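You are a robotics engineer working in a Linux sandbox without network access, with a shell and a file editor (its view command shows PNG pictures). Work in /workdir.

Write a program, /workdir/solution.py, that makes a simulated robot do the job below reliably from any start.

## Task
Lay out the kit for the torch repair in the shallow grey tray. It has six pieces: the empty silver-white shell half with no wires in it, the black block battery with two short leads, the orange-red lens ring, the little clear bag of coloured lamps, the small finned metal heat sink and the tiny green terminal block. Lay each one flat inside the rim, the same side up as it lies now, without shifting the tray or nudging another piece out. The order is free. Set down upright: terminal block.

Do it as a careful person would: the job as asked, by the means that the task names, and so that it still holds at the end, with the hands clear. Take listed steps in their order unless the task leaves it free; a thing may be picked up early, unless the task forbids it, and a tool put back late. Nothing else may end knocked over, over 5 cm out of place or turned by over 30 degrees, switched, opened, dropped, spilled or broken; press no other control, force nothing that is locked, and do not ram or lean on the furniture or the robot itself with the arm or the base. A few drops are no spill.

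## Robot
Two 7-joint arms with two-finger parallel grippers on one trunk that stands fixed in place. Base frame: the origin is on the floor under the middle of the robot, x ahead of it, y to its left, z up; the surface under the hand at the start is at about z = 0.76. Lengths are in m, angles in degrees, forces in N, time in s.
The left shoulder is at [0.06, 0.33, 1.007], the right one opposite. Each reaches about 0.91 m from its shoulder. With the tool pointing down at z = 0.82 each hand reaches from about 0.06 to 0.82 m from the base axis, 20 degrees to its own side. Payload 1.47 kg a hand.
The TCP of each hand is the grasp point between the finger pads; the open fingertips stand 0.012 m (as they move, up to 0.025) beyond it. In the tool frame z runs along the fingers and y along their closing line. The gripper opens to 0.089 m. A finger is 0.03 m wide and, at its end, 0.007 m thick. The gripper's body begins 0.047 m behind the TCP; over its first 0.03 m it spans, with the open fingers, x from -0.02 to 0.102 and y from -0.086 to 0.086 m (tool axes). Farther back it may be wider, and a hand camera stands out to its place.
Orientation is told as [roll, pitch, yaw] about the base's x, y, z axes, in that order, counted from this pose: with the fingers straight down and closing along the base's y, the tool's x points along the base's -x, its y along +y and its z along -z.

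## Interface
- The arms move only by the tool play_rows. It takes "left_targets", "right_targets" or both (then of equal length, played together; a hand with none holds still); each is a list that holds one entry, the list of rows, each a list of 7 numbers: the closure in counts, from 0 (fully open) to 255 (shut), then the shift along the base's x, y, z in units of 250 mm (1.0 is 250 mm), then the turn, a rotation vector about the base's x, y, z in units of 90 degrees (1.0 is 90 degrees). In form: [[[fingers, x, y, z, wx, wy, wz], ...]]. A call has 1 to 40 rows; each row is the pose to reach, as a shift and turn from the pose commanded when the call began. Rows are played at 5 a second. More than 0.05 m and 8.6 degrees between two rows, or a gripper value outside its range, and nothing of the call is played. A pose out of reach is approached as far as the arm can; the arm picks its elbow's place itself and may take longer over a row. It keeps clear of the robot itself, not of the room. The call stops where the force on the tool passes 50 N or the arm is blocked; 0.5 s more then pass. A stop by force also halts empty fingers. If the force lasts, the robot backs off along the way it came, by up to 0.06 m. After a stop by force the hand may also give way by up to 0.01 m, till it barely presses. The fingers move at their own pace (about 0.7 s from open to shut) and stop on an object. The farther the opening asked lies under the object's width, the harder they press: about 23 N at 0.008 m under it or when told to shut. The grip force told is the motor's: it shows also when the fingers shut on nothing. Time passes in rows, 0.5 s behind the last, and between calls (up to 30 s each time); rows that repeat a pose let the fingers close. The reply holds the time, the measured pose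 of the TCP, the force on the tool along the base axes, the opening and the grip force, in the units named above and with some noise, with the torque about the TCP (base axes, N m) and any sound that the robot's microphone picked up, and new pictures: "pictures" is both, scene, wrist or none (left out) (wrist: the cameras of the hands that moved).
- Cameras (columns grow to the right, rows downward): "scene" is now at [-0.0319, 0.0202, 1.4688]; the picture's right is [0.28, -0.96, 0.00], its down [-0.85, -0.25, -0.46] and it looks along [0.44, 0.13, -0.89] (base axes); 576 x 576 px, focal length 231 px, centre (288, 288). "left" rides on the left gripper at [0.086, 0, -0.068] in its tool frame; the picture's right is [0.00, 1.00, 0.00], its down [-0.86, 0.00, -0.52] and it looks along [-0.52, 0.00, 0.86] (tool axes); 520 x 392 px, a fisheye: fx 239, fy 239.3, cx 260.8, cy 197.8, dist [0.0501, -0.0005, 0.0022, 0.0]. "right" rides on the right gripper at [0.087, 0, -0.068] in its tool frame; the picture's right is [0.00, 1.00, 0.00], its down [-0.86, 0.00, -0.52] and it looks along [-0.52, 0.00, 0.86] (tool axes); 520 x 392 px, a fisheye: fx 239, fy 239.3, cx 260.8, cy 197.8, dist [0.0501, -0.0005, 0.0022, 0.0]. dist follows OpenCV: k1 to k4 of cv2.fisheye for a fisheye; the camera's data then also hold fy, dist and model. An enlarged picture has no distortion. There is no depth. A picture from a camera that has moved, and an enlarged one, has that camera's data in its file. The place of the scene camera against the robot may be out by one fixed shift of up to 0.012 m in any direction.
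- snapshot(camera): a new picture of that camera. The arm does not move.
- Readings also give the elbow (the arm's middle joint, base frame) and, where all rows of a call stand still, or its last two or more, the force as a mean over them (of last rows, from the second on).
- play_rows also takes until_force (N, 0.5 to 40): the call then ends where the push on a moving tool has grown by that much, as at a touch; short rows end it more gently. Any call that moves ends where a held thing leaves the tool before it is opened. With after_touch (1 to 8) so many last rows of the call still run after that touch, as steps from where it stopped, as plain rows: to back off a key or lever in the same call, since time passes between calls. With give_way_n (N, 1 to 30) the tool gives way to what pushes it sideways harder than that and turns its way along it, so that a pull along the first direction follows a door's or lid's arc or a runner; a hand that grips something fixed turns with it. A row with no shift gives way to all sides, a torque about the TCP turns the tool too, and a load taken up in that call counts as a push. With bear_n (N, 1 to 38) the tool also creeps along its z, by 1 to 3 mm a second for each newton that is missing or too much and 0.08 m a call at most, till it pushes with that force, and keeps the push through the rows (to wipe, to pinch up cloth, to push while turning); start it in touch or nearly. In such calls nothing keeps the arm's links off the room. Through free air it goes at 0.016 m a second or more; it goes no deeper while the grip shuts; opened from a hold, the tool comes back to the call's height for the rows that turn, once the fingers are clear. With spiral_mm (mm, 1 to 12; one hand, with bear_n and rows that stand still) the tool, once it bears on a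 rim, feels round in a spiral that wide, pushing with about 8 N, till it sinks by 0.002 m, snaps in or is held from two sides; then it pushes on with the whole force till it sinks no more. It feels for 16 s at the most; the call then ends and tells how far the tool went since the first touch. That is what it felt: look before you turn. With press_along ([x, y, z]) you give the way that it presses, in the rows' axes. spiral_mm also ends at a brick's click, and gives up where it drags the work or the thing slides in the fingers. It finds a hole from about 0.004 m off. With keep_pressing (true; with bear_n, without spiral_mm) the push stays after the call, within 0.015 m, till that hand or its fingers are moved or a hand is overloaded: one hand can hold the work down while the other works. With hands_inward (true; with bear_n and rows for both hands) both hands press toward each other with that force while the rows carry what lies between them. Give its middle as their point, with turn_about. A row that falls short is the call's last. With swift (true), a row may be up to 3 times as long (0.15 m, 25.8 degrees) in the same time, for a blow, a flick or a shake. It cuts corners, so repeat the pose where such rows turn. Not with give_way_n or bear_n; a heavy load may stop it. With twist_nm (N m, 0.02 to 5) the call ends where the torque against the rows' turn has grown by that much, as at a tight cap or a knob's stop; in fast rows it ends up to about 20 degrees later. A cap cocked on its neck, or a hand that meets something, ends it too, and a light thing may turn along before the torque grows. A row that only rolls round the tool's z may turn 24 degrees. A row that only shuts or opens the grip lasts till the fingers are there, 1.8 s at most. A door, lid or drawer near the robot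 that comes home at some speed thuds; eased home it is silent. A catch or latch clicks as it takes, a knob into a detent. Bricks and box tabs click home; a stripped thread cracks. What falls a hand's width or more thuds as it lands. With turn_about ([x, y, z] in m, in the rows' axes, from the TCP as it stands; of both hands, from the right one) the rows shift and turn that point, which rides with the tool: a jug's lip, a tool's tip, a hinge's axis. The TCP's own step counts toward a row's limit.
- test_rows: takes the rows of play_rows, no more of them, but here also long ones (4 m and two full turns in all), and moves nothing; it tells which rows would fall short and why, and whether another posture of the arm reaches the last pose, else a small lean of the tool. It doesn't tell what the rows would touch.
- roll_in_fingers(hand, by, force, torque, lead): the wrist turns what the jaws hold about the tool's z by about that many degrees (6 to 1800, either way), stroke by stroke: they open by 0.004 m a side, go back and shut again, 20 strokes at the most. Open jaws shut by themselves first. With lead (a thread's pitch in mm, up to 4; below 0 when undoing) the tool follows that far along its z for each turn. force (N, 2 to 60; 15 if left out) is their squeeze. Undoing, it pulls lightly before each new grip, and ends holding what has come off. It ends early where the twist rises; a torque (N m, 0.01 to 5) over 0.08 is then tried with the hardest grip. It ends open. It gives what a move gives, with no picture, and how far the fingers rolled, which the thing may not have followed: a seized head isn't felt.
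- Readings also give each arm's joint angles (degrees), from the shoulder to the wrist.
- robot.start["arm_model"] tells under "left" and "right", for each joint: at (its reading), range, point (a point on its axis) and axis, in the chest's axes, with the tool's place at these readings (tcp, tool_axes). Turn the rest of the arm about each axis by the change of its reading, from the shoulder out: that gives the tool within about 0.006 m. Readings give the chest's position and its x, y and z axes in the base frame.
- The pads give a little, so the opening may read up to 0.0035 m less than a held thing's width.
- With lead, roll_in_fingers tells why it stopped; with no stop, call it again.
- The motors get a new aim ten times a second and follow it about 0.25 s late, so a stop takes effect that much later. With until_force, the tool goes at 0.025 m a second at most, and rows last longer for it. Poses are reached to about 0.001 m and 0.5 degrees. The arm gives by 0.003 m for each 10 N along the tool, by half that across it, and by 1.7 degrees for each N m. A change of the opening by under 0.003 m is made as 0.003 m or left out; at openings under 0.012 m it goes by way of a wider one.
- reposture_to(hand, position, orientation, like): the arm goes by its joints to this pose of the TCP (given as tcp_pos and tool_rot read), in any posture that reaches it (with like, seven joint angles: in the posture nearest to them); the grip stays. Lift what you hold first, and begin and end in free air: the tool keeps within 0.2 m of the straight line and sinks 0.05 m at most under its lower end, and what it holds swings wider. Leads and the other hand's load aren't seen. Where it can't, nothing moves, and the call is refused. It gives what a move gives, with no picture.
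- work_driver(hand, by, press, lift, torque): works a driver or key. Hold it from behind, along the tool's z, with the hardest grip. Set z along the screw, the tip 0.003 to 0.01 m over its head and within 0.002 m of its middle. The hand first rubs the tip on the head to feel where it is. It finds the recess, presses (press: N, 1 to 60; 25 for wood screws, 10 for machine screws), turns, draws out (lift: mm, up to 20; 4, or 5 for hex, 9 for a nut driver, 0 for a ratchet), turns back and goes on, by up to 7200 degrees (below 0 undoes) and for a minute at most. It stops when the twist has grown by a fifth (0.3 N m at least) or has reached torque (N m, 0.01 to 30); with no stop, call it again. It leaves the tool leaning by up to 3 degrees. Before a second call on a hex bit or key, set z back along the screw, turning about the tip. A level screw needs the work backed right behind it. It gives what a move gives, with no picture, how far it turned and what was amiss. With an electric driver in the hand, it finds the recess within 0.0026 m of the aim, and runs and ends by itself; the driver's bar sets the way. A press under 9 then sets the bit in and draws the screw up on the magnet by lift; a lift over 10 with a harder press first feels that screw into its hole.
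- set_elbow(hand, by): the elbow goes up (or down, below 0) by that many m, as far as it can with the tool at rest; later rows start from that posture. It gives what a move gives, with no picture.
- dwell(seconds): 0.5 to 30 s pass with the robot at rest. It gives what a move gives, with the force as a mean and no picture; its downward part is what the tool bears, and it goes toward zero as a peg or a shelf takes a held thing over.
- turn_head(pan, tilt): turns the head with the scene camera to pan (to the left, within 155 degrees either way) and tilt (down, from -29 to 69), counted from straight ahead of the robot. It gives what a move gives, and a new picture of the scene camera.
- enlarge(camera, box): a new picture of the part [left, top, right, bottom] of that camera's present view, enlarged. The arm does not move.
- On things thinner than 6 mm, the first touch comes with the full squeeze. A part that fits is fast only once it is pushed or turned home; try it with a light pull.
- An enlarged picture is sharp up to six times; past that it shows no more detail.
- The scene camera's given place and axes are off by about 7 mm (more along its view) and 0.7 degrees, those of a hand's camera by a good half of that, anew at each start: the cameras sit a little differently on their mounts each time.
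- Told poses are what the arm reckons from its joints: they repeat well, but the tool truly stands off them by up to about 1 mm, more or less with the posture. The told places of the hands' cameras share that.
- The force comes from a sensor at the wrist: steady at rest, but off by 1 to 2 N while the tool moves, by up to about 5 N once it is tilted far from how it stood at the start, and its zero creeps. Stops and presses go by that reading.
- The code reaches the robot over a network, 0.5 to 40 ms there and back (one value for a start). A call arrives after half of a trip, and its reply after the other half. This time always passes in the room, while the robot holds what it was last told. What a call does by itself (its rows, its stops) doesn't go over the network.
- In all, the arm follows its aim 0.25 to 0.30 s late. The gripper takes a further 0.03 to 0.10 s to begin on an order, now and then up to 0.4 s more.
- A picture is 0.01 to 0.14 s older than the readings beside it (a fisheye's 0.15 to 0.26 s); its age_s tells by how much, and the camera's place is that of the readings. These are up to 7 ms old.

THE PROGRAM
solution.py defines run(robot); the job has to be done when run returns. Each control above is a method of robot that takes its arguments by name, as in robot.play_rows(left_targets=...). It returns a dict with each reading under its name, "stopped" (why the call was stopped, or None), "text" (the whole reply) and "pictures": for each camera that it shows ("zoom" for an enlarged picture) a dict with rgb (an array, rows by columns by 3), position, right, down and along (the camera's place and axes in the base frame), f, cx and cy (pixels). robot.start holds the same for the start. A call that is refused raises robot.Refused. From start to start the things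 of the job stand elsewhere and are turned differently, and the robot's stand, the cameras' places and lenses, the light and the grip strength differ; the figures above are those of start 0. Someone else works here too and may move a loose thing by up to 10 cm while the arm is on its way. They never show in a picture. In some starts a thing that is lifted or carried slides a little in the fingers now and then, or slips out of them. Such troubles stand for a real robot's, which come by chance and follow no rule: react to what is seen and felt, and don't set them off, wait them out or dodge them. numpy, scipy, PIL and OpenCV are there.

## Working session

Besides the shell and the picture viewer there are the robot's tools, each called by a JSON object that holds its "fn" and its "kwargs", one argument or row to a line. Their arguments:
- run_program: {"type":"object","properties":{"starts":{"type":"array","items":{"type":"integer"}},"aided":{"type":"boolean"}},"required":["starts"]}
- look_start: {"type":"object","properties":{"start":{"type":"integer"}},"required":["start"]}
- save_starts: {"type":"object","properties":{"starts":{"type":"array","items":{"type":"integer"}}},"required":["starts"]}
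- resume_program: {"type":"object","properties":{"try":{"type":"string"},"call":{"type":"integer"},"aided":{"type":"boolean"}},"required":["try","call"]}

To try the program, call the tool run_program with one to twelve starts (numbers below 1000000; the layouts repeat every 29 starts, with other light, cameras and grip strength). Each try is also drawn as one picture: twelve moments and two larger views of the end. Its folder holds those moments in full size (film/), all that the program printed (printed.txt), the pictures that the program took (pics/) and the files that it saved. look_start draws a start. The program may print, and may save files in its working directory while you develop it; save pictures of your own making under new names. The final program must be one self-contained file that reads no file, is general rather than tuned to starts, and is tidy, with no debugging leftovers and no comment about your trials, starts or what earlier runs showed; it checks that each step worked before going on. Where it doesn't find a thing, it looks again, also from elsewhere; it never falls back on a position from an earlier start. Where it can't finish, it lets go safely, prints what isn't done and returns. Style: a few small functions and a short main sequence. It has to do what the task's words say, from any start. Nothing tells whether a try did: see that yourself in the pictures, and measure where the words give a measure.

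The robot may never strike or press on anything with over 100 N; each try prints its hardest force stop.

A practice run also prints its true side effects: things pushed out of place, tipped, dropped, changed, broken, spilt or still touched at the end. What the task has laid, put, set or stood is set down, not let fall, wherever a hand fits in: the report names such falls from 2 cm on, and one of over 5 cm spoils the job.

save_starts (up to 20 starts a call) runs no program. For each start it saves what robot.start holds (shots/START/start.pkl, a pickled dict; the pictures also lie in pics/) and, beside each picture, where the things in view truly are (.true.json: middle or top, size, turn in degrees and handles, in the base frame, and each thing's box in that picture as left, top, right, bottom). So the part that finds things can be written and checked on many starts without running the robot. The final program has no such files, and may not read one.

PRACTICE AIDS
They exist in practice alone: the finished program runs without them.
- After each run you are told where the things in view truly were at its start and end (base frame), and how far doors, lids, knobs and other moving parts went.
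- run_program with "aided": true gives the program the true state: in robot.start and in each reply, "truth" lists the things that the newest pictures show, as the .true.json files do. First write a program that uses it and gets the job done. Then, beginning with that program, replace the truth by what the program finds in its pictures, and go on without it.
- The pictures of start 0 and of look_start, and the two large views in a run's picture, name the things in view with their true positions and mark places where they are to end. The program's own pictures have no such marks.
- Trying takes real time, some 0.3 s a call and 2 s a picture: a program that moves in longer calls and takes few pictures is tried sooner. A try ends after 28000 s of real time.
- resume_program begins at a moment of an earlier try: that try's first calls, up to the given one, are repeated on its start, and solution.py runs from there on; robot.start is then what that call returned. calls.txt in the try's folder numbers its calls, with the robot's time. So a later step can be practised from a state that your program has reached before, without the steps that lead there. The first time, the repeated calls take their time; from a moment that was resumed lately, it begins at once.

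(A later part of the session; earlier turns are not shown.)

```bash
cd /workdir && cp vision.py vision_v4.py && cp motion.py motion_v4.py && sed -n '/^class Job/,$p' motion.py
```

```text
class Job:
    """Keeps track of the tray, of where the pieces were first and last seen, and of how each has fared."""

    def __init__(self, robot):
        self.robot, self.arms = robot, [Arm(robot, 'left'), Arm(robot, 'right')]
        self.tray, self.homes, self.last, self.laid = None, {}, {}, {}
        self.tries, self.touched, self.hemmed_in = Counter(), set(), set()

    def park(self, but=None):
        for arm in self.arms:
            if arm is not but:
                arm.park()

    def scan(self):
        self.park()
        return bench_picture(self.robot)

    def survey(self):
        picture = self.scan()
        for thing in TRAY, *PIECES:
            if places := locate(picture, thing, BENCH_MIDDLE, BENCH_REACH, share=0.9):
                self.last[thing.name] = places[0]

    def overlook(self, spot, twist):
        """Brings a hand high over the spot, leaning where that is far, and returns its arm."""
        arm = min(self.arms, key=lambda arm: apart(spot, arm.shoulder) + 0.2 * arm.parked)
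        distance, bearing, *_ = arm.polar(np.array([*spot[:2], 0, 0]))
        pitch, roll = spin([-np.clip(150 * (distance - 0.55), 0, 35), 0], -arm.sign * twist) * [1, -1]
        self.park(but=arm)
        arm.swing(pose_over(Grip([*spot[:2], bearing + arm.sign * twist], OPEN, pitch, roll), TABLE, back=0.18))
        return arm

    def outlooks(self, thing):
        """Spots and sides to look from: where the thing last was, where a new scan shows it, all over the bench."""
        sides = np.roll(SIDES, -self.tries[thing.name])
        if thing.name in self.last:
            yield from product([self.last[thing.name]], sides)
        yield from product(locate(self.scan(), thing, BENCH_MIDDLE, BENCH_REACH, share=0.9), sides[:2])
        yield from product(np.array(SEARCH_SPOTS), sides[:1])
        raise Setback(f'the {thing.name} is nowhere to be seen')

    def sightings(self, thing, outlooks, share=1.0):
        for spot, twist in outlooks:
            with suppress(Setback):
                yield from self.overlook(spot, twist).sight(thing, spot, 0.115, share=share)

    def close_views(self, spot):
        for twist in SIDES:
            with suppress(Setback):
                arm = self.overlook(spot, twist)
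                arm.feel_down(pose_over(Grip([*spot[:2], arm.pose[3]]), TABLE + 0.052))
                yield arm.view(spot, 0.045)

    def find(self, thing):
        """The thing as it lies, and its place. A block that has been touched may have tipped."""
        sightings = self.sightings(thing, self.outlooks(thing))
        if not thing.block or thing.name not in self.touched:
            return thing, next(sightings)
        spot, twist = next(self.outlooks(thing))
        blobs = self.sightings(thing._replace(marks=[thing.block.blob], symmetry=1), [(spot, twist)], share=0.5)
        for place in chain(sorted(blobs, key=lambda blob: apart(blob, spot)), [spot], sightings):
            taken = any(apart(place, other) < 0.015 for other in self.laid.values())
            if not taken and (pictures := list(self.close_views(place))):
                fit, lying, place = how_it_lies(pictures, thing, place, self.ground(place))
                if fit > thing.block.least_fit:
                    return lying, place

    def measure_tray(self):
        """Sights the tray from two opposite sides, so that the camera's errors cancel."""
        _, rough = self.find(TRAY)
        rough = rough if self.tray is None else self.tray + offset(rough, self.tray, TRAY)
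        sights = [self.overlook(rough, twist).look_for(TRAY, rough, 0.02) for twist in (90, 270)]
        self.tray = self.last[TRAY.name] = rough + np.mean([offset(sight, rough, TRAY) for sight in sights], 0)

    def choose_layout(self):
        """Of the two ways to turn the layout in the tray, takes the one that suits the arms."""
        def cost(tray):
            ways = (plans(self.arms, piece, grips(piece, self.last[piece.name]), turned(slots(piece, tray)[0], 180))
                    for piece in PIECES if piece.name in self.last)
            return sum(easiest.cost for easiest, *_ in ways)
        self.tray = min(turned(self.tray, 180), key=cost)

    def ground(self, place):
        return TRAY_FLOOR if overlap(((*place[:2], 0), (1, 1)), (self.tray, TRAY.size)) else TABLE

    def has_room(self, grip):
        """Whether the fingers, which thicken upward, can open round the piece clear of the wall and laid pieces."""
        opening, yaw = grip.width + SPARE[self.ground(grip.place)], grip.place[2] + grip.turn
        middle = *(grip.place[:2] - spin([grip.shift, 0], yaw)), yaw
        low, high = ((middle, (33, 1000 * opening + 2 * thickness)) for thickness in (9, 17))
        return opening < OPEN and overlap(high, (self.tray, TRAY_INSIDE)) != 1 and not any(
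            overlap(low if piece.size[2] < 15 else high, (self.laid[piece.name], piece.size))
            for piece in PIECES if piece.name in self.laid)

    def choices(self, piece, place):
        """Plans for the piece's next move: into its slot or, if tipped or hemmed in, to a cleared place."""
        cleared = [goal for other in PIECES if other.name in {piece.name, *self.laid}
                   and other.size[0] + 35 > piece.size[0] for goal in turned(self.homes[other.name], 30)]
        if piece.marks:
            slot = max(slots(piece, self.tray), key=lambda slot: self.has_room(grips(piece, slot)[0]))
            ways = plans(self.arms, piece, grips(piece, place), turned(slot, 180))
        else:
            ways = plans(self.arms, piece, grips(piece, place, shift=0.009)[:1], cleared, tip=60)
        if piece.name in self.hemmed_in or not any(self.has_room(plan.pick) for plan in ways):
            others = [grip for other in OTHER_GRIPS for grip in grips(piece, place, *other) if self.has_room(grip)]
            if not others:
                raise Setback('there is no room for the fingers')
            ways = plans(self.arms, piece, [others[self.tries[piece.name] % len(others)]], cleared)
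        return sorted((plan for plan in ways if self.has_room(plan.pick)),
                      key=lambda plan: plan.cost + (0 if self.has_room(plan.put) else 20))

    def get_ready(self, piece, place):
        """Brings a hand high over the piece, on the easiest plan that the arm can follow to its end."""
        for plan in self.choices(piece, place)[:25]:
            way = (plan.pick, 0), (plan.pick._replace(roll=0), 0.045), (plan.put, 0.045), (plan.put, 0)
            self.park(but=plan.arm)
            with suppress(Setback):
                plan.arm.swing(pose_over(plan.pick, TABLE, OPEN, back=0.18))
                if plan.arm.reaches(*(pose_over(grip, TABLE + z) for grip, z in way)):
                    return plan
        raise Setback(f'the {piece.name} is out of reach')

    def close_in(self, piece, place):
        """Hovers over the piece until it shows right under the hand, and returns the plan for it."""
        for _ in range(3):
            plan = self.get_ready(piece, place)
            plan.arm.move(pose_over(plan.pick, TABLE + 0.048, OPEN))
            seen = plan.arm.look_for(piece, place, 0.02, self.ground(place), share=0.7) if piece.marks else place
            error, place = offset(seen, place, piece), seen
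            if all(np.abs(error) < [0.012, 0.012, 15]):
                return plan._replace(pick=plan.pick._replace(place=plan.pick.place + error))
        raise Setback(f'the {piece.name} shows somewhere else at each look')

    def slide(self, piece, place):
        """Draws a cornered piece along by its top, under the shut fingers, to where there is room to grasp it."""
        goals = [place + [x, y, 0] for x, y in product(np.linspace(-0.04, 0.04, 9), repeat=2)]
        free = [goal for goal in goals
                if self.ground(goal) == self.ground(place) and self.has_room(grips(piece, goal)[0])]
        if not free:
            raise Setback('there is no room for the fingers')
        arm, step = self.overlook(place, 180), np.mean(free, 0) - place
        yaw = arm.pose[3] + wrap(heading(step) - arm.pose[3], 180)
        tips = Grip([*(place[:2] + spin([0.011, 0], heading(step))), yaw], 0)
        arm.set_fingers(0)
        arm.move(pose_over(tips, TABLE + 0.048))
        if abs(arm.feel_down(pose_over(tips, self.ground(place) + piece.size[2] / 1000))) < 0.003:
            arm.play(raised(arm.pose, -0.001))
            arm.play(arm.pose + [*step, 0, 0, 0], 0.003, bear_n=2)
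        self.touched.add(piece.name)
        self.last[piece.name] = arm.fingertips()
        arm.move(raised(arm.pose, 0.04), 0.012)
        arm.set_fingers(OPEN)

    def fetch(self, piece):
        """Makes the piece's next move."""
        lying, place = self.find(piece)
        self.last[piece.name] = place
        self.homes.setdefault(piece.name, place)
        if not any(map(self.has_room, grips(lying, place))) and self.tries[piece.name] % 3 < 2:
            return self.slide(lying, place)
        _, arm, pick, put = self.close_in(lying, place)
        self.touched.add(piece.name)
        grasp(arm, lying, pick, self.ground(pick.place))
        self.hemmed_in.discard(piece.name)
        pick = pick._replace(roll=0)
        try:
            if not carry(arm, lying, pick, put, self.ground(put.place)):
                print(f'Something is in the way of the {piece.name}; putting it back.')
                carry(arm, lying, put, pick, self.ground(pick.place))
            elif self.ground(put.place) == TRAY_FLOOR:
                self.laid[piece.name] = put.place
        finally:
            self.last[piece.name] = arm.fingertips()
        arm.let_go()

    def inspect(self):
        """Checks from above, from up to three sides, that the tray and each laid piece are at their places."""
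        unseen = [piece for piece in PIECES if piece.name in self.laid]
        for twist in SIDES:
            picture = self.overlook(self.tray, twist).view(self.tray, 0.15)
            if not shows(picture, TRAY, self.tray):
                self.measure_tray()
                continue
            unseen = [piece for piece in unseen if not shows(picture, piece, self.laid[piece.name], TRAY_FLOOR, 0.55)]
            if not unseen:
                break
        for piece in unseen:
            print(f'The {piece.name} is not at its place in the tray.')
            del self.laid[piece.name]

    def recover(self):
        """Sets down whatever is still held and draws the hands off."""
        for arm in self.arms:
            if arm.gripping:
                arm.feel_down(raised(arm.pose, TABLE - arm.pose[2]))
            if arm.pose[2] < HIGH - 0.05:
                arm.let_go()

    def lay_out(self):
        while wanted := [piece for piece in PIECES if piece.name not in self.laid and self.tries[piece.name] < TRIES]:
            piece = wanted[0]
            try:
                self.fetch(piece)
                self.inspect()
            except Setback as setback:
                print(f'Setback with the {piece.name}: {setback}')
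                if isinstance(setback, HemmedIn):
                    self.hemmed_in.add(piece.name)
                self.recover()
            self.tries[piece.name] += 1


def run(robot):
    job = Job(robot)
    try:
        job.survey()
        job.measure_tray()
        job.choose_layout()
        job.lay_out()
    except (Setback, robot.Refused) as trouble:
        print(f'Stopped: {trouble}')
        job.recover()
    with suppress(Setback):
        job.park()
    missing = [piece.name for piece in PIECES if piece.name not in job.laid]
    print(f'Not laid in the tray: {", ".join(missing)}.' if missing else 'All six pieces lie in the tray.')
```

```bash
cd /workdir && cat mk.sh && cat vision.py
```

```text
#!/bin/sh
cd /workdir; cat vision.py motion.py > clean.py
if [ "$1" = clean ]; then cp clean.py solution.py; else cat clean.py harness.py $1 > solution.py; fi
python3 -m pyflakes clean.py 2>/dev/null; python3 -c "import solution"; wc -l clean.py
"""Lays the six pieces of the torch repair kit in the grey tray.

Places are (x, y, yaw) and tool poses (x, y, z, yaw, pitch, roll), in metres and degrees.
Each thing is drawn in millimetres about its grasp point; the jaws close along its y.
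"""
from collections import Counter, namedtuple
from contextlib import suppress
from itertools import chain, product

import cv2
import numpy as np
from scipy.spatial.transform import Rotation

TABLE = 0.76
TRAY_FLOOR = TABLE + 0.004
TONES = {TABLE: 1, TRAY_FLOOR: 0.82}  # how light each ground is drawn
HIGH = 0.95  # the hands travel freely above this height
OPEN = 0.0888
SPARE = {TABLE: 0.014, TRAY_FLOOR: 0.008}  # how much wider than a piece the fingers open on each ground
BENCH_MIDDLE, BENCH_REACH = np.array([0.52, 0.05]), np.array([0.32, 0.55])
SEARCH_SPOTS = list(product((0.31, 0.52, 0.73), (0.44, 0.22, 0, -0.22, -0.44)))
SIDES = 180, 60, 300  # twists of the wrist that show a thing from all round
OTHER_GRIPS = (90, 0), (0, 0.012), (90, 0.012)  # turn and shift, for a hemmed-in piece
TRIES = 12


def box(length, width, x=0, y=0):
    return np.array([(-1, -1), (1, -1), (1, 1), (-1, 1), (-1, -1)]) * [length / 2, width / 2] + [x, y]


def circle(radius, x=0):
    angles = np.linspace(0, 2 * np.pi, 25)
    return np.stack([x + radius * np.cos(angles), radius * np.sin(angles)], -1)


def spin(points, yaw):
    cos, sin = np.cos(np.radians(yaw)), np.sin(np.radians(yaw))
    return np.asarray(points) @ np.array([[cos, sin], [-sin, cos]])


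def wrap(angle, period=360):
    return (angle + period / 2) % period - period / 2


def heading(step):
    return np.degrees(np.arctan2(step[1], step[0]))


def apart(one, other):
    return np.linalg.norm(np.subtract(one[:2], other[:2]))


# A mark is a cue that shows within or along some outlines, at each of the given heights.
Mark = namedtuple('Mark', 'cue heights outlines')
# A block can tip over. Its blob shows however it lies; the outlines on its faces, by (axis, side), tell how.
Block = namedtuple('Block', 'blob least_fit faces')
# A rounded thing rolls in the grip unless both fingertips reach flat down to the ground.
Thing = namedtuple('Thing', 'name size symmetry slots least_score marks block rounded', defaults=[None, False])

SHELL_RIM = np.array([(45, 27), (40, 26), (34, 23), (28, 20), (21, 18.7), (-55, 18.3), (-51, -18.3), (36, -18.3),
                      (46, -21), (57, -25)])
FINS = [np.array([(-10, y), (10, y)]) for y in np.linspace(-10.5, 10.5, 13)]
COMB = [np.array([(y, -4.2), (y, 6.5)]) for y in np.linspace(-10.5, 10.5, 13)] + [np.array([(-11, -4.2), (11, -4.2)])]
SCREWS = [circle(1.7, x) for x in (-7.5, -2.5, 2.5, 7.5)]
WIRE_HOLES = [box(3.2, 4, x, -3.2) for x in (-7.5, -2.5, 2.5, 7.5)]
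# Upright, tipped with the top toward -x, and upside down.
STANCES = [Rotation.from_euler('zy', angles, degrees=True).as_matrix()
           for angles in ((0, 0), (0, -90), (90, -90), (180, -90), (270, -90), (90, 180))]

TRAY_INSIDE = 194, 144
TRAY = Thing('tray', (200, 150, 25), 180, [], 0.57, [Mark('edge', [24], [box(197, 147)])])
PIECES = [
    Thing('heat sink', (20, 22, 13), 180, [(73, 12, 0), (62, 22, 90)], 0.4,
          [Mark('edge', [13], FINS), Mark('edge', [1], [box(20, 22)]), Mark('busy', [2, 13], [box(20, 22)])],
          Block(Mark('busy', [8], [circle(17)]), 0.43, {(2, 1): FINS, (0, 1): COMB, (0, -1): COMB})),
    Thing('terminal block', (20, 10, 13), 180, [(61, 49, 90)], 0.42,
          [Mark('green', [0, 13], [box(20, 10)])],
          Block(Mark('green', [5], [circle(9)]), 0.36, {(2, 1): SCREWS, (1, 1): WIRE_HOLES})),
    Thing('battery', (42, 22, 20), 180, [(55, -26, 90)], 0.66,
          [Mark('dark', [0, 20], [box(41.5, 21.5)])]),
    Thing('bag of lamps', (52, 34, 12), 360, [(3, -36, 90)], 0.3,
          [Mark('red', [6], [box(9, 5, 0.8, 8.3)]), Mark('green', [6], [box(9, 5, -0.6, -3)]),
           Mark('amber', [6], [box(9, 5, 8.1, -9)])], rounded=True),
    Thing('lens ring', (50, 50, 11), 1, [(6, 33, 90)], 0.3,
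          [Mark('red', [0, 5, 11], [circle(25), circle(21.5)])]),
    Thing('shell half', (115, 39, 23), 360, [(-55, -4, 90)], 0.5,
          [Mark('edge', [18], [SHELL_RIM]), Mark('ridge', [18], [SHELL_RIM]), Mark('grey', [18], [box(90, 30, -10)])]),
]


# ---------------------------------------------------------------- seeing

def axes(camera):
    return np.array([camera['right'], camera['down'], camera['along']])


def project(camera, points):
    x, y, z = np.moveaxis((np.asarray(points) - camera['position']) @ axes(camera).T, -1, 0)
    if camera.get('model') == 'fisheye':
        off_axis = np.hypot(x, y) + 1e-9
        angle = np.arctan2(off_axis, z)
        scale = angle * np.polyval([*camera['dist'][::-1], 1], angle ** 2) / off_axis
    else:
        scale = 1 / np.maximum(z, 1e-3)
    return camera['cx'] + camera['f'] * scale * x, camera['cy'] + camera.get('fy', camera['f']) * scale * y


def sample(image, u, v):
    return cv2.remap(image, np.float32(u - 0.5), np.float32(v - 0.5), cv2.INTER_LINEAR,
                     borderMode=cv2.BORDER_REPLICATE)


def blur(image, sigma):
    return cv2.GaussianBlur(image, (0, 0), sigma)


def plan_view(picture, xs, ys, ground, height):
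    """The picture laid onto a level above the ground, evened out in colour, and where it has data."""
    u, v = project(picture, np.stack(np.broadcast_arrays(xs, ys[:, None], ground + height / 1000), -1))
    rows, columns = picture['rgb'].shape[:2]
    seen = (u > 2) & (v > 2) & (u < columns - 2) & (v < rows - 2)
    pixels_per_cell = np.median(np.hypot(np.diff(u), np.diff(v)))
    view = sample(blur(picture['rgb'], np.clip(0.3 * pixels_per_cell, 0.1, 3)), u, v).astype('f4') + 1
    colours = view[seen][::7] if seen.sum() > 100 else np.ones((10, 3))
    light = np.argsort(colours.sum(1))[len(colours) * 55 // 100:len(colours) * 9 // 10]
    return view / colours[light].mean(0) * TONES[ground], seen


def edges(brightness, seen, grain, softness, faintest):
    """Edges as vectors at twice their normal's angle, up to 1 long."""
    dy, dx = np.gradient(blur(np.log(brightness + 0.15), softness / grain), grain)
    weight = seen / (dx * dx + dy * dy + faintest ** 2)
    return np.float32(np.dstack([(dx * dx - dy * dy) * weight, 2 * dx * dy * weight]))


def cue_map(cue, view, seen, grain):
    """How strongly each cell shows the cue, up to 1."""
    if cue == 'edge':
        return blur(edges(view.mean(-1), seen, grain, 0.4, 0.025), 0.7 / grain)
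    shade = np.log(view.mean(-1) + 0.15)
    if cue == 'ridge':
        xx, yy, xy = (cv2.Sobel(blur(shade, 0.6 / grain), -1, *order) for order in ((2, 0), (0, 2), (1, 1)))
        weight = seen * (xx + yy < 0) / (np.hypot(xx - yy, 2 * xy) + 0.04 * grain ** 2)
        return blur(np.float32(np.dstack([(yy - xx) * weight, -2 * xy * weight])), 0.5 / grain)
    detail = (blur(shade, 0.4 / grain) - blur(shade, 1.2 / grain)) ** 2
    if cue == 'busy':
        return seen * (1 - 1 / (1 + blur(detail, 1 / grain) / 0.03 ** 2))
    if cue == 'grey':
        view = blur(view, 1 / grain)
        tint = cv2.dilate(np.ptp(view, axis=-1) / (view.max(-1) + 0.1), np.ones((int(12 / grain) | 1,) * 2))
        plain = np.clip(3 - 10 * tint, 0, 1) * np.clip(view.max(-1) / 0.15 - 2, 0, 1)
        return seen * (2 * plain - 1) * (1 - 1 / (1 + blur(detail, 3 / grain) / 0.02 ** 2))
    if cue == 'dark':
        return seen * np.clip((0.5 - view.max(-1)) / 0.15, 0, 1)
    r, g, b = np.moveaxis(view / (view.max(-1, keepdims=True) + 0.1), -1, 0)
    if cue == 'green':
        across_screws = np.ones((int(4 / grain) | 1,) * 2)
        return seen * cv2.morphologyEx(np.clip((g - np.maximum(r, b)) / 0.2, 0, 1), cv2.MORPH_CLOSE, across_screws)
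    return seen * np.clip((r - np.maximum(g, b)) / 0.3 if cue == 'red' else (np.minimum(r, g) - b) / 0.25, 0, 1)


def stencil(mark, yaw, grain, half):
    """Weights that score a cue map: along the outlines for lines, else inside against the surround."""
    lines = [np.round((spin(outline, yaw) / grain + half) * 16).astype('i4') for outline in mark.outlines]
    if mark.cue in ('edge', 'ridge'):
        field = np.zeros((2 * half + 1, 2 * half + 1, 2), 'f4')
        for line in lines:
            for a, b in zip(line, line[1:]):
                twice = 2 * np.arctan2(*(b - a)[::-1])
                cv2.line(field, a.tolist(), b.tolist(), (-np.cos(twice), -np.sin(twice)), shift=4)
        return field / np.linalg.norm(field, axis=-1).sum()
    inside = cv2.fillPoly(np.zeros((2 * half + 1,) * 2, 'u1'), lines, 1, shift=4)
    away = cv2.distanceTransform(1 - inside, cv2.DIST_L2, 3) * grain
    surround = (away > 1.25) & (away < 5)
    penalty = {'grey': 0, 'busy': 1}.get(mark.cue, 1.75)
    return np.float32(inside / inside.sum() - penalty * surround / surround.sum())


def radius(thing):
    return np.hypot(*thing.size[:2]) / 2


def grid(centre, reach, grain, margin):
    """The x and y of cells, grain mm wide, that lie within reach of the centre or in a margin of so many more."""
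    cells = np.round(np.ones(2) * reach * 1000 / grain) + margin
    return [middle + np.arange(-n, n + 1) * grain / 1000 for middle, n in zip(centre, cells)]


def matches(picture, thing, centre, reach, ground, grain, yaws, count):
    """The best few (score, place) of the thing within reach of the centre, on a grid of grain mm."""
    half = int((radius(thing) + 5) / grain) + 1
    xs, ys = grid(centre, reach, grain, half)
    layers = [np.float32(np.min([cue_map(mark.cue, *plan_view(picture, xs, ys, ground, height), grain)
                                 for height in mark.heights], 0)) for mark in thing.marks]
    best, best_yaw = -1, 0
    for yaw in yaws:
        fits = [cv2.matchTemplate(layer, stencil(mark, yaw, grain, half), cv2.TM_CCORR)
                for layer, mark in zip(layers, thing.marks)]
        score = np.prod(np.maximum(fits, 0.02), 0) ** (1 / len(fits))
        best, best_yaw = np.maximum(score, best), np.where(score > best, yaw, best_yaw)
    found = []
    for _ in range(count):
        row, column = np.unravel_index(best.argmax(), best.shape)
        found.append((float(best[row, column]), np.array([xs[column + half], ys[row + half], best_yaw[row, column]])))
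        cv2.circle(best, (int(column), int(row)), int(radius(thing) / grain), -1, -1)
    return [match for match in found if match[0] > 0]


def locate(picture, thing, centre, reach, ground=TABLE, share=1.0):
    """Places where the picture shows the thing with at least that share of its usual score, best first."""
    grain = max(0.8, radius(thing) / 45)
    step = min(np.degrees(2.5 * grain / radius(thing)), 10)
    rough = matches(picture, thing, centre, reach, ground, grain, np.arange(0, thing.symmetry, step), 3)
    fine = [matches(picture, thing, place, 0.005, ground, 0.6, place[2] + np.linspace(-step, step, 9), 1)[0]
            for _, place in rough]
    return [place for score, place in sorted(fine, key=lambda match: -match[0]) if score >= share * thing.least_score]


def wireframe(piece, turn, eye):
    """The visible outlines of a turned block, cast from the eye onto the level of the block's middle."""
    for axis, side in product(range(3), (1, -1)):
        if side * (eye @ turn)[axis] > piece.size[axis] / 2:
            for outline in box(*np.delete(piece.size, axis)), *piece.block.faces.get((axis, side), []):
                points = np.insert(outline, axis, side * piece.size[axis] / 2, 1) @ turn.T
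                yield eye[:2] + (points - eye)[:, :2] * eye[2] / (eye[2] - points[:, 2:])


def stance_fits(picture, piece, stance, spot, ground):
    """For yaws all round, the best (fit, x, y, yaw) of a block in that stance near the spot."""
    grain, half, middle = 0.5, 52, np.abs(stance[2]) @ piece.size / 2
    xs, ys = grid(spot, 0.015, grain, half)
    view, seen = plan_view(picture, xs, ys, ground, middle)
    layer = edges(view.min(-1), seen, grain, 0.3, 0.05)
    eye = 1000 * (picture['position'] - [*spot[:2], ground]) - [0, 0, middle]
    for yaw in range(0, 360, 6):
        turn = Rotation.from_euler('z', yaw, degrees=True).as_matrix() @ stance
        lines = stencil(Mark('edge', [middle], wireframe(piece, turn, eye)), 0, grain, half)
        _, fit, _, (column, row) = cv2.minMaxLoc(cv2.matchTemplate(layer, lines, cv2.TM_CCORR))
        yield fit * np.sqrt(lines.any(-1).sum() / 500), xs[column + half], ys[row + half], yaw


def how_it_lies(pictures, piece, spot, ground):
    """The (fit, block as it lies, place) that best explain the pictures. A tipped block has no marks."""
    fits = np.mean([[list(stance_fits(picture, piece, stance, spot, ground)) for stance in STANCES]
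                    for picture in pictures], 0)
    stance, yaw = np.unravel_index(fits[..., 0].argmax(), fits.shape[:2])
    tipped = piece._replace(size=tuple(np.abs(STANCES[stance]) @ piece.size), marks=[])
    return fits[stance, yaw, 0], tipped if stance else piece, fits[stance, yaw, 1:]
```

```bash
cd /workdir && cat motion.py
```

```text
def shows(picture, thing, place, ground=TABLE, share=1.0):
    """Whether the picture shows the thing at the place, give or take a centimetre."""
    sights = locate(picture, thing, place, 0.025, ground, share)
    return any(apart(sight, place) < 0.01 for sight in sights)


def bench_picture(robot):
    """The whole bench as the scene camera sees it, pieced together from enlargements."""
    camera = robot.turn_head(pan=0, tilt=58)['pictures']['scene']
    corners = np.array(project(camera, [(*corner, TABLE) for corner in BENCH_MIDDLE + box(*2.1 * BENCH_REACH)]))
    size, tile = len(camera['rgb']), 96
    low, high = np.maximum(corners.min(1), 0), np.minimum(corners.max(1), size)
    counts = np.ceil((high - low) / tile).astype(int)
    first = np.clip((low + high - counts * tile) / 2, 0, size - counts * tile).astype(int)
    lefts, tops = (range(start, start + count * tile, tile) for start, count in zip(first, counts))
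    tiles = [[robot.enlarge(camera='scene', box=[left, top, left + tile, top + tile])['pictures']['zoom']
              for left in lefts] for top in tops]
    return dict(tiles[0][0], rgb=np.vstack([np.hstack([part['rgb'] for part in row]) for row in tiles]))


# ---------------------------------------------------------------- the hand's shape

def tool_rotation(angles):
    return Rotation.from_euler('ZYX', angles, degrees=True) * Rotation.from_rotvec([0, np.pi, 0])


def finger_reach(opening):
    """How far the fingertips stand beyond the TCP."""
    return np.sqrt(0.055 ** 2 - (opening / 2 - 0.0085) ** 2) - 0.0295


# Where a thing is taken or set down, its width between the pads, how the hand leans and is turned against it,
# and how far off their middle the pads hold it.
Grip = namedtuple('Grip', 'place width pitch roll turn shift', defaults=[OPEN, 0, 0, 0, 0])


def pose_over(grip, z, opening=None, back=0):
    """The pose that has the pads about the place and the lowest fingertip corner at z, drawn back along the tool."""
    angles, opening = (grip.place[2] + grip.turn, grip.pitch, grip.roll), opening or grip.width
    turn = tool_rotation(angles).as_matrix()
    pads = turn @ [-grip.shift, 0, finger_reach(opening)]
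    drop = np.abs(turn[2]) @ [0.015, opening / 2 + 0.007, finger_reach(opening)]
    return np.array([*([*(grip.place[:2] - pads[:2]), z + drop] - back * turn[:, 2]), *angles])


def camera_error(picture, pose, opening):
    """How far a hand camera sits from its told place, along its own axes, judged by the dark open fingers."""
    inner, end = 500 * opening, 1000 * finger_reach(opening) - 1.5
    sides = [((15, inner + 1.5, end), (15, inner + 5.5, end), (0, 0, 0.7)),
             ((12, inner, end), (-12, inner, end), (0, -0.7, 0)),
             ((-15, inner, end - 4), (-15, inner, end - 25), (0, -0.7, 0)),
             ((15, inner + 7, end - 3), (15, inner + 7, end - 9), (0, 0.7, 0))]
    outside, inside = (pose[:3] + tool_rotation(pose[3:]).apply(np.vstack(
        [(np.linspace(a, b, 8) + way * np.array(normal)) * [1, finger, 1] / 1000
         for a, b, normal in sides for finger in (1, -1)])) for way in (1, -1))
    shade = picture['rgb'].mean(-1, dtype='f4')
    shade = np.minimum(shade, np.float32(np.percentile(shade, 75)))
    error = np.zeros(3)
    for step, count in (0.001, 13), (0.0002, 7):
        errors = error + np.array(list(product(range(-count, count + 1), repeat=3))) * [step, step, 1.5 * step]
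        shifts = (errors @ axes(picture))[:, None]
        light, dark = (sample(shade, *project(picture, points - shifts)) for points in (outside, inside))
        error = errors[(light - dark).mean(1).argmax()]
    return error


# ---------------------------------------------------------------- moving

class Setback(Exception):
    """A step did not work out."""


class HemmedIn(Setback):
    """Something keeps the fingers from getting down beside a piece."""


class Arm:
    def __init__(self, robot, side):
        self.robot, self.side, self.sign = robot, side, 1 if side == 'left' else -1
        self.shoulder = np.array([0.06, 0.33 * self.sign])
        self.opening, self.parked = OPEN, False
        self.read(robot.start)
        self.camera_error = camera_error(robot.start['pictures'][side], self.pose, self.width)

    def read(self, reply):
        self.pose = np.array([*reply[f'{self.side}_tcp_pos'], *reply[f'{self.side}_tool_rot'][::-1]])
        self.width, self.gripping = reply[f'{self.side}_width'], reply[f'{self.side}_grip_force'] > 2

    def fingertips(self):
        return (self.pose[:3] + tool_rotation(self.pose[3:]).apply([0, 0, finger_reach(self.width)]))[:2]

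    def polar(self, pose):
        """The pose about the shoulder: distance, bearing, z, twist of the wrist (0 to 360), pitch, roll."""
        distance, bearing = apart(pose, self.shoulder), heading(pose[:2] - self.shoulder)
        return np.array([distance, bearing, pose[2], self.sign * (pose[3] - bearing) % 360, *pose[4:]])

    def cartesian(self, distance, bearing, z, twist, pitch, roll):
        return np.array([*(self.shoulder + spin([distance, 0], bearing)), z, bearing + self.sign * twist, pitch, roll])

    def strain(self, pose):
        """How awkward a pose near the table is: the wrist too near the body or too far, or twisted too much."""
        wrist = pose[:3] - tool_rotation(pose[3:]).apply([0, 0, 0.28])
        distance, _, _, twist, _, _ = self.polar(np.array([*wrist, *pose[3:]]))
        cramped = max(0.24 - distance, 0.21 - apart(wrist, self.shoulder * [1, -1]), 0.22 - wrist[0])
        return 1000 * max(cramped, distance - 0.65, 0) + 30 * distance + max(abs(twist - 180) - 110, 0)

    def path(self, poses, step, turn):
        """Poses at most a step and a turn apart that curve round the shoulder."""
        corners, path = [self.polar(pose) for pose in (self.pose, *poses)], []
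        for a, b in zip(corners, corners[1:]):
            out, swing, up, twist, pitch, roll = b - a
            length = np.linalg.norm([out, np.radians(swing) * max(a[0], b[0]), up])
            count = int(max(length / step, np.linalg.norm([swing + self.sign * twist, pitch, roll]) / turn)) + 1
            path += [self.cartesian(*polar) for polar in np.linspace(a, b, count + 1)[1:]]
        return path

    def rows(self, path):
        closure, back = 255 * (1 - self.opening / OPEN), tool_rotation(self.pose[3:]).inv()
        rows = [[closure, *(pose[:3] - self.pose[:3]) / 0.25,
                 *(tool_rotation(pose[3:]) * back).as_rotvec(degrees=True) / 90] for pose in path]
        return {f'{self.side}_targets': [np.array(rows).tolist()]}

    def reaches(self, *poses):
        return 'every row is in reach' in self.robot.test_rows(**self.rows(self.path(poses, 0.15, 45)))['text']

    def play(self, pose, step=0.03, **options):
        """Moves toward the pose and tells why it was stopped, if it was."""
        path = self.path([pose], step, 7.5)
        for first in range(0, len(path), 22):
            reply = self.robot.play_rows(**self.rows(path[first:first + 22]), **options)
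            self.read(reply)
            if reply['stopped']:
                return reply['stopped']

    def move(self, pose, step=0.03):
        stopped = self.play(pose, step)
        if stopped or np.linalg.norm(self.pose[:3] - pose[:3]) > 0.005 or abs(wrap(self.pose[3] - pose[3])) > 4:
            raise Setback(stopped or 'the arm fell short')

    def feel_down(self, pose):
        """Lowers the hand until it touches something or is a little below the pose; tells how far above it is."""
        self.play(raised(pose, -0.004), 0.004, until_force=3)
        return self.pose[2] - pose[2]

    def set_fingers(self, opening):
        self.opening = min(opening, OPEN)
        self.play(self.pose)

    def let_go(self):
        self.set_fingers(self.width + 0.007)
        self.play(raised(self.pose, 0.04), 0.012)

    def rise(self):
        """Goes straight up or, where the robot's own body is in the way, up and forward."""
        above = raised(self.pose, HIGH - 0.01 - self.pose[2])
        try:
            self.move(above)
        except Setback:
            self.move(above + [0.05, 0, 0, 0, 0, 0])

    def swing(self, pose):
        """Rises, opens the hand and goes to a high pose, if it can by the joints and with the elbow up."""
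        self.parked = False
        if self.pose[2] < HIGH - 0.02:
            self.rise()
        if self.opening < OPEN:
            self.set_fingers(OPEN)
        _, bearing, _, twist, pitch, roll = self.polar(pose).tolist()
        try:
            self.read(self.robot.reposture_to(
                hand=self.side, position=pose[:3].tolist(), orientation=[roll, pitch, float(wrap(pose[3]))],
                like=[-self.sign * bearing, -18, 0, 124, 0, 75, twist - 176]))
        except self.robot.Refused as refusal:
            if not self.reaches(pose):
                raise Setback(refusal) from None
            self.move(pose)

    def park(self):
        if not self.parked:
            self.swing(self.cartesian(0.36, 48 * self.sign, 1.05, 102, 0, 0))
            self.parked = True

    def view(self, spot, span):
        """An enlarged picture of the table within a span of the spot."""
        self.robot.dwell(seconds=0.5)
        camera = self.robot.snapshot(camera=self.side)['pictures'][self.side]
        rim = np.array(project(camera, [(*point, TABLE + 0.01) for point in spot[:2] + circle(span)]))
        size = np.array(camera['rgb'].shape[1::-1])
        half = int(np.clip(np.ptp(rim, axis=1).max() / 2, 60, size.min() / 2 - 10))
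        u, v = np.clip((rim.min(1) + rim.max(1)) / 2, half, size - half).astype(int).tolist()
        picture = self.robot.enlarge(camera=self.side, box=[u - half, v - half, u + half, v + half])['pictures']['zoom']
        return dict(picture, position=picture['position'] + self.camera_error @ axes(picture))

    def sight(self, thing, spot, reach, ground=TABLE, share=1.0):
        return locate(self.view(spot, reach + radius(thing) / 1000 + 0.01), thing, spot, reach, ground, share)

    def look_for(self, thing, spot, reach, ground=TABLE, share=1.0):
        places = self.sight(thing, spot, reach, ground, share)
        if not places:
            raise Setback(f'the {thing.name} is not where it was expected')
        return places[0]


def raised(pose, height):
    return pose + [0, 0, height, 0, 0, 0]


# ---------------------------------------------------------------- picking and placing

Plan = namedtuple('Plan', 'cost arm pick put')


def offset(place, origin, thing):
    """From the origin to the place, turning no farther than the thing's grasp needs."""
    return np.array([*(place[:2] - origin[:2]), wrap(place[2] - origin[2], min(thing.symmetry, 180))])


def turned(place, step):
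    return [place + [0, 0, turn] for turn in range(0, 360, step)]


def slots(piece, tray):
    return [tray + [*spin([x, y], tray[2]) / 1000, yaw] for x, y, yaw in piece.slots]


def overlap(*boxes):
    """How two (place, size) rectangles overlap: 0 not at all, 1 in part, 2 one within the other."""
    rectangles = [((1000 * x, 1000 * y), size[:2], yaw) for (x, y, yaw), size in boxes]
    return cv2.rotatedRectangleIntersection(*rectangles)[0]


def grips(piece, place, turn=0, shift=0):
    return [Grip(start, piece.size[0 if turn else 1] / 1000, turn=turn, shift=shift)
            for start in turned(place, 180 if piece.symmetry >= 180 else 15)]


def plans(arms, piece, holds, goals, tip=0):
    """Ways to take the piece by one of the holds to one of the goals, pitching it over by the tip, easiest first."""
    found = []
    rolls = [roll for roll in (0, -6, 6, -12, 12) if np.radians(abs(roll)) * (holds[0].width + 0.007) < 0.005]
    for arm, hold, goal, pitch, roll in product(arms, holds, goals, range(-15, min(35, 70 - tip), 5), rolls):
        pick = hold._replace(pitch=pitch, roll=roll, shift=hold.shift or np.clip(0.0006 * pitch, -0.009, 0.009))
        put = pick._replace(place=goal, pitch=pitch + tip, roll=0)
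        first, last = pose_over(pick, TABLE), pose_over(put, TABLE)
        travel = 30 * apart(first, last) + abs(arm.polar(first)[3] - arm.polar(last)[3]) / 20
        leaning = (abs(pitch) / 2 + 1.5 * abs(roll)) * (12 if piece.rounded else 1)
        found.append(Plan(arm.strain(first) + arm.strain(last) + travel + leaning, arm, pick, put))
    return sorted(found, key=lambda plan: plan.cost)


def check_grip(arm, grip):
    if not arm.gripping or abs(arm.width - grip.width) > 0.006:
        raise Setback('it is not in the fingers')


def grasp(arm, piece, pick, ground):
    arm.set_fingers(pick.width + SPARE[ground])
    arm.feel_down(pose_over(pick, ground + piece.size[2] / 1000 + 0.012, arm.opening))
    if piece.marks:
        arm.look_for(piece, pick.place, 0.008, ground, share=0.7)
    gap = arm.feel_down(pose_over(pick, ground, arm.opening))
    if gap > 0.004:
        raise HemmedIn('the fingers do not get down beside it')
    arm.move(pose_over(pick, ground + gap + 0.0005))
    arm.set_fingers(pick.width - 0.008)
    check_grip(arm, pick)


def carry(arm, piece, pick, put, ground):
    """Takes the held piece low over the bench and lowers it; tells whether it came down to the ground."""
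    z = TABLE + (0.048 if max(pick.place[0], put.place[0]) > 0.5 or piece.size[0] > 100 else 0.04)
    for grip, step in (pick, 0.012), (put, 0.025):
        arm.move(pose_over(grip, z), step)
        check_grip(arm, grip)
    gap = arm.feel_down(pose_over(put, ground))
    check_grip(arm, put)
    return gap < 0.011


class Job:
    """Keeps track of the tray, of where the pieces were first and last seen, and of how each has fared."""

    def __init__(self, robot):
        self.robot, self.arms = robot, [Arm(robot, 'left'), Arm(robot, 'right')]
        self.tray, self.homes, self.last, self.laid = None, {}, {}, {}
        self.tries, self.touched, self.hemmed_in = Counter(), set(), set()

    def park(self, but=None):
        for arm in self.arms:
            if arm is not but:
                arm.park()

    def scan(self):
        self.park()
        return bench_picture(self.robot)

    def survey(self):
        picture = self.scan()
        for thing in TRAY, *PIECES:
            if places := locate(picture, thing, BENCH_MIDDLE, BENCH_REACH, share=0.9):
                self.last[thing.name] = places[0]

    def overlook(self, spot, twist):
        """Brings a hand high over the spot, leaning where that is far, and returns its arm."""
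        arm = min(self.arms, key=lambda arm: apart(spot, arm.shoulder) + 0.2 * arm.parked)
        distance, bearing, *_ = arm.polar(np.array([*spot[:2], 0, 0]))
        pitch, roll = spin([-np.clip(150 * (distance - 0.55), 0, 35), 0], -arm.sign * twist) * [1, -1]
        self.park(but=arm)
        arm.swing(pose_over(Grip([*spot[:2], bearing + arm.sign * twist], OPEN, pitch, roll), TABLE, back=0.18))
        return arm

    def outlooks(self, thing):
        """Spots and sides to look from: where the thing last was, where a new scan shows it, all over the bench."""
        sides = np.roll(SIDES, -self.tries[thing.name])
        if thing.name in self.last:
            yield from product([self.last[thing.name]], sides)
        yield from product(locate(self.scan(), thing, BENCH_MIDDLE, BENCH_REACH, share=0.9), sides[:2])
        yield from product(np.array(SEARCH_SPOTS), sides[:1])
        raise Setback(f'the {thing.name} is nowhere to be seen')

    def sightings(self, thing, outlooks, share=1.0):
        for spot, twist in outlooks:
            with suppress(Setback):
                yield from self.overlook(spot, twist).sight(thing, spot, 0.115, share=share)

    def close_views(self, spot):
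        for twist in SIDES:
            with suppress(Setback):
                arm = self.overlook(spot, twist)
                arm.feel_down(pose_over(Grip([*spot[:2], arm.pose[3]]), TABLE + 0.052))
                yield arm.view(spot, 0.045)

    def find(self, thing):
        """The thing as it lies, and its place. A block that has been touched may have tipped."""
        sightings = self.sightings(thing, self.outlooks(thing))
        if not thing.block or thing.name not in self.touched:
            return thing, next(sightings)
        spot, twist = next(self.outlooks(thing))
        blobs = self.sightings(thing._replace(marks=[thing.block.blob], symmetry=1), [(spot, twist)], share=0.5)
        for place in chain(sorted(blobs, key=lambda blob: apart(blob, spot)), [spot], sightings):
            taken = any(apart(place, other) < 0.015 for other in self.laid.values())
            if not taken and (pictures := list(self.close_views(place))):
                fit, lying, place = how_it_lies(pictures, thing, place, self.ground(place))
                if fit > thing.block.least_fit:
                    return lying, place

    def measure_tray(self):
        """Sights the tray from two opposite sides, so that the camera's errors cancel."""
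        _, rough = self.find(TRAY)
        rough = rough if self.tray is None else self.tray + offset(rough, self.tray, TRAY)
        sights = [self.overlook(rough, twist).look_for(TRAY, rough, 0.02) for twist in (90, 270)]
        self.tray = self.last[TRAY.name] = rough + np.mean([offset(sight, rough, TRAY) for sight in sights], 0)

    def choose_layout(self):
        """Of the two ways to turn the layout in the tray, takes the one that suits the arms."""
        def cost(tray):
            ways = (plans(self.arms, piece, grips(piece, self.last[piece.name]), turned(slots(piece, tray)[0], 180))
                    for piece in PIECES if piece.name in self.last)
            return sum(easiest.cost for easiest, *_ in ways)
        self.tray = min(turned(self.tray, 180), key=cost)

    def ground(self, place):
        return TRAY_FLOOR if overlap(((*place[:2], 0), (1, 1)), (self.tray, TRAY.size)) else TABLE

    def has_room(self, grip):
        """Whether the fingers, which thicken upward, can open round the piece clear of the wall and laid pieces."""
        opening, yaw = grip.width + SPARE[self.ground(grip.place)], grip.place[2] + grip.turn
        middle = *(grip.place[:2] - spin([grip.shift, 0], yaw)), yaw
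        low, high = ((middle, (33, 1000 * opening + 2 * thickness)) for thickness in (9, 17))
        return opening < OPEN and overlap(high, (self.tray, TRAY_INSIDE)) != 1 and not any(
            overlap(low if piece.size[2] < 15 else high, (self.laid[piece.name], piece.size))
            for piece in PIECES if piece.name in self.laid)

    def choices(self, piece, place):
        """Plans for the piece's next move: into its slot or, if tipped or hemmed in, to a cleared place."""
        cleared = [goal for other in PIECES if other.name in {piece.name, *self.laid}
                   and other.size[0] + 35 > piece.size[0] for goal in turned(self.homes[other.name], 30)]
        if piece.marks:
            slot = max(slots(piece, self.tray), key=lambda slot: self.has_room(grips(piece, slot)[0]))
            ways = plans(self.arms, piece, grips(piece, place), turned(slot, 180))
        else:
            ways = plans(self.arms, piece, grips(piece, place, shift=0.009)[:1], cleared, tip=60)
        if piece.name in self.hemmed_in or not any(self.has_room(plan.pick) for plan in ways):
            others = [grip for other in OTHER_GRIPS for grip in grips(piece, place, *other) if self.has_room(grip)]
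            if not others:
                raise Setback('there is no room for the fingers')
            ways = plans(self.arms, piece, [others[self.tries[piece.name] % len(others)]], cleared)
        return sorted((plan for plan in ways if self.has_room(plan.pick)),
                      key=lambda plan: plan.cost + (0 if self.has_room(plan.put) else 20))

    def get_ready(self, piece, place):
        """Brings a hand high over the piece, on the easiest plan that the arm can follow to its end."""
        for plan in self.choices(piece, place)[:25]:
            way = (plan.pick, 0), (plan.pick._replace(roll=0), 0.045), (plan.put, 0.045), (plan.put, 0)
            self.park(but=plan.arm)
            with suppress(Setback):
                plan.arm.swing(pose_over(plan.pick, TABLE, OPEN, back=0.18))
                if plan.arm.reaches(*(pose_over(grip, TABLE + z) for grip, z in way)):
                    return plan
        raise Setback(f'the {piece.name} is out of reach')

    def close_in(self, piece, place):
        """Hovers over the piece until it shows right under the hand, and returns the plan for it."""
        for _ in range(3):
            plan = self.get_ready(piece, place)
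            plan.arm.move(pose_over(plan.pick, TABLE + 0.048, OPEN))
            seen = plan.arm.look_for(piece, place, 0.02, self.ground(place), share=0.7) if piece.marks else place
            error, place = offset(seen, place, piece), seen
            if all(np.abs(error) < [0.012, 0.012, 15]):
                return plan._replace(pick=plan.pick._replace(place=plan.pick.place + error))
        raise Setback(f'the {piece.name} shows somewhere else at each look')

    def slide(self, piece, place):
        """Draws a cornered piece along by its top, under the shut fingers, to where there is room to grasp it."""
        goals = [place + [x, y, 0] for x, y in product(np.linspace(-0.04, 0.04, 9), repeat=2)]
        free = [goal for goal in goals
                if self.ground(goal) == self.ground(place) and self.has_room(grips(piece, goal)[0])]
        if not free:
            raise Setback('there is no room for the fingers')
        arm, step = self.overlook(place, 180), np.mean(free, 0) - place
        yaw = arm.pose[3] + wrap(heading(step) - arm.pose[3], 180)
        tips = Grip([*(place[:2] + spin([0.011, 0], heading(step))), yaw], 0)
        arm.set_fingers(0)
        arm.move(pose_over(tips, TABLE + 0.048))
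        if abs(arm.feel_down(pose_over(tips, self.ground(place) + piece.size[2] / 1000))) < 0.003:
            arm.play(raised(arm.pose, -0.001))
            arm.play(arm.pose + [*step, 0, 0, 0], 0.003, bear_n=2)
        self.touched.add(piece.name)
        self.last[piece.name] = arm.fingertips()
        arm.move(raised(arm.pose, 0.04), 0.012)
        arm.set_fingers(OPEN)

    def fetch(self, piece):
        """Makes the piece's next move."""
        lying, place = self.find(piece)
        self.last[piece.name] = place
        self.homes.setdefault(piece.name, place)
        if not any(map(self.has_room, grips(lying, place))) and self.tries[piece.name] % 3 < 2:
            return self.slide(lying, place)
        _, arm, pick, put = self.close_in(lying, place)
        self.touched.add(piece.name)
        grasp(arm, lying, pick, self.ground(pick.place))
        self.hemmed_in.discard(piece.name)
        pick = pick._replace(roll=0)
        try:
            if not carry(arm, lying, pick, put, self.ground(put.place)):
                print(f'Something is in the way of the {piece.name}; putting it back.')
                carry(arm, lying, put, pick, self.ground(pick.place))
            elif self.ground(put.place) == TRAY_FLOOR:
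                self.laid[piece.name] = put.place
        finally:
            self.last[piece.name] = arm.fingertips()
        arm.let_go()

    def inspect(self):
        """Checks from above, from up to three sides, that the tray and each laid piece are at their places."""
        unseen = [piece for piece in PIECES if piece.name in self.laid]
        for twist in SIDES:
            picture = self.overlook(self.tray, twist).view(self.tray, 0.15)
            if not shows(picture, TRAY, self.tray):
                self.measure_tray()
                continue
            unseen = [piece for piece in unseen if not shows(picture, piece, self.laid[piece.name], TRAY_FLOOR, 0.55)]
            if not unseen:
                break
        for piece in unseen:
            print(f'The {piece.name} is not at its place in the tray.')
            del self.laid[piece.name]

    def recover(self):
        """Sets down whatever is still held and draws the hands off."""
        for arm in self.arms:
            if arm.gripping:
                arm.feel_down(raised(arm.pose, TABLE - arm.pose[2]))
            if arm.pose[2] < HIGH - 0.05:
                arm.let_go()

    def lay_out(self):
        while wanted := [piece for piece in PIECES if piece.name not in self.laid and self.tries[piece.name] < TRIES]:
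            piece = wanted[0]
            try:
                self.fetch(piece)
                self.inspect()
            except Setback as setback:
                print(f'Setback with the {piece.name}: {setback}')
                if isinstance(setback, HemmedIn):
                    self.hemmed_in.add(piece.name)
                self.recover()
            self.tries[piece.name] += 1


def run(robot):
    job = Job(robot)
    try:
        job.survey()
        job.measure_tray()
        job.choose_layout()
        job.lay_out()
    except (Setback, robot.Refused) as trouble:
        print(f'Stopped: {trouble}')
        job.recover()
    with suppress(Setback):
        job.park()
    missing = [piece.name for piece in PIECES if piece.name not in job.laid]
    print(f'Not laid in the tray: {", ".join(missing)}.' if missing else 'All six pieces lie in the tray.')
```

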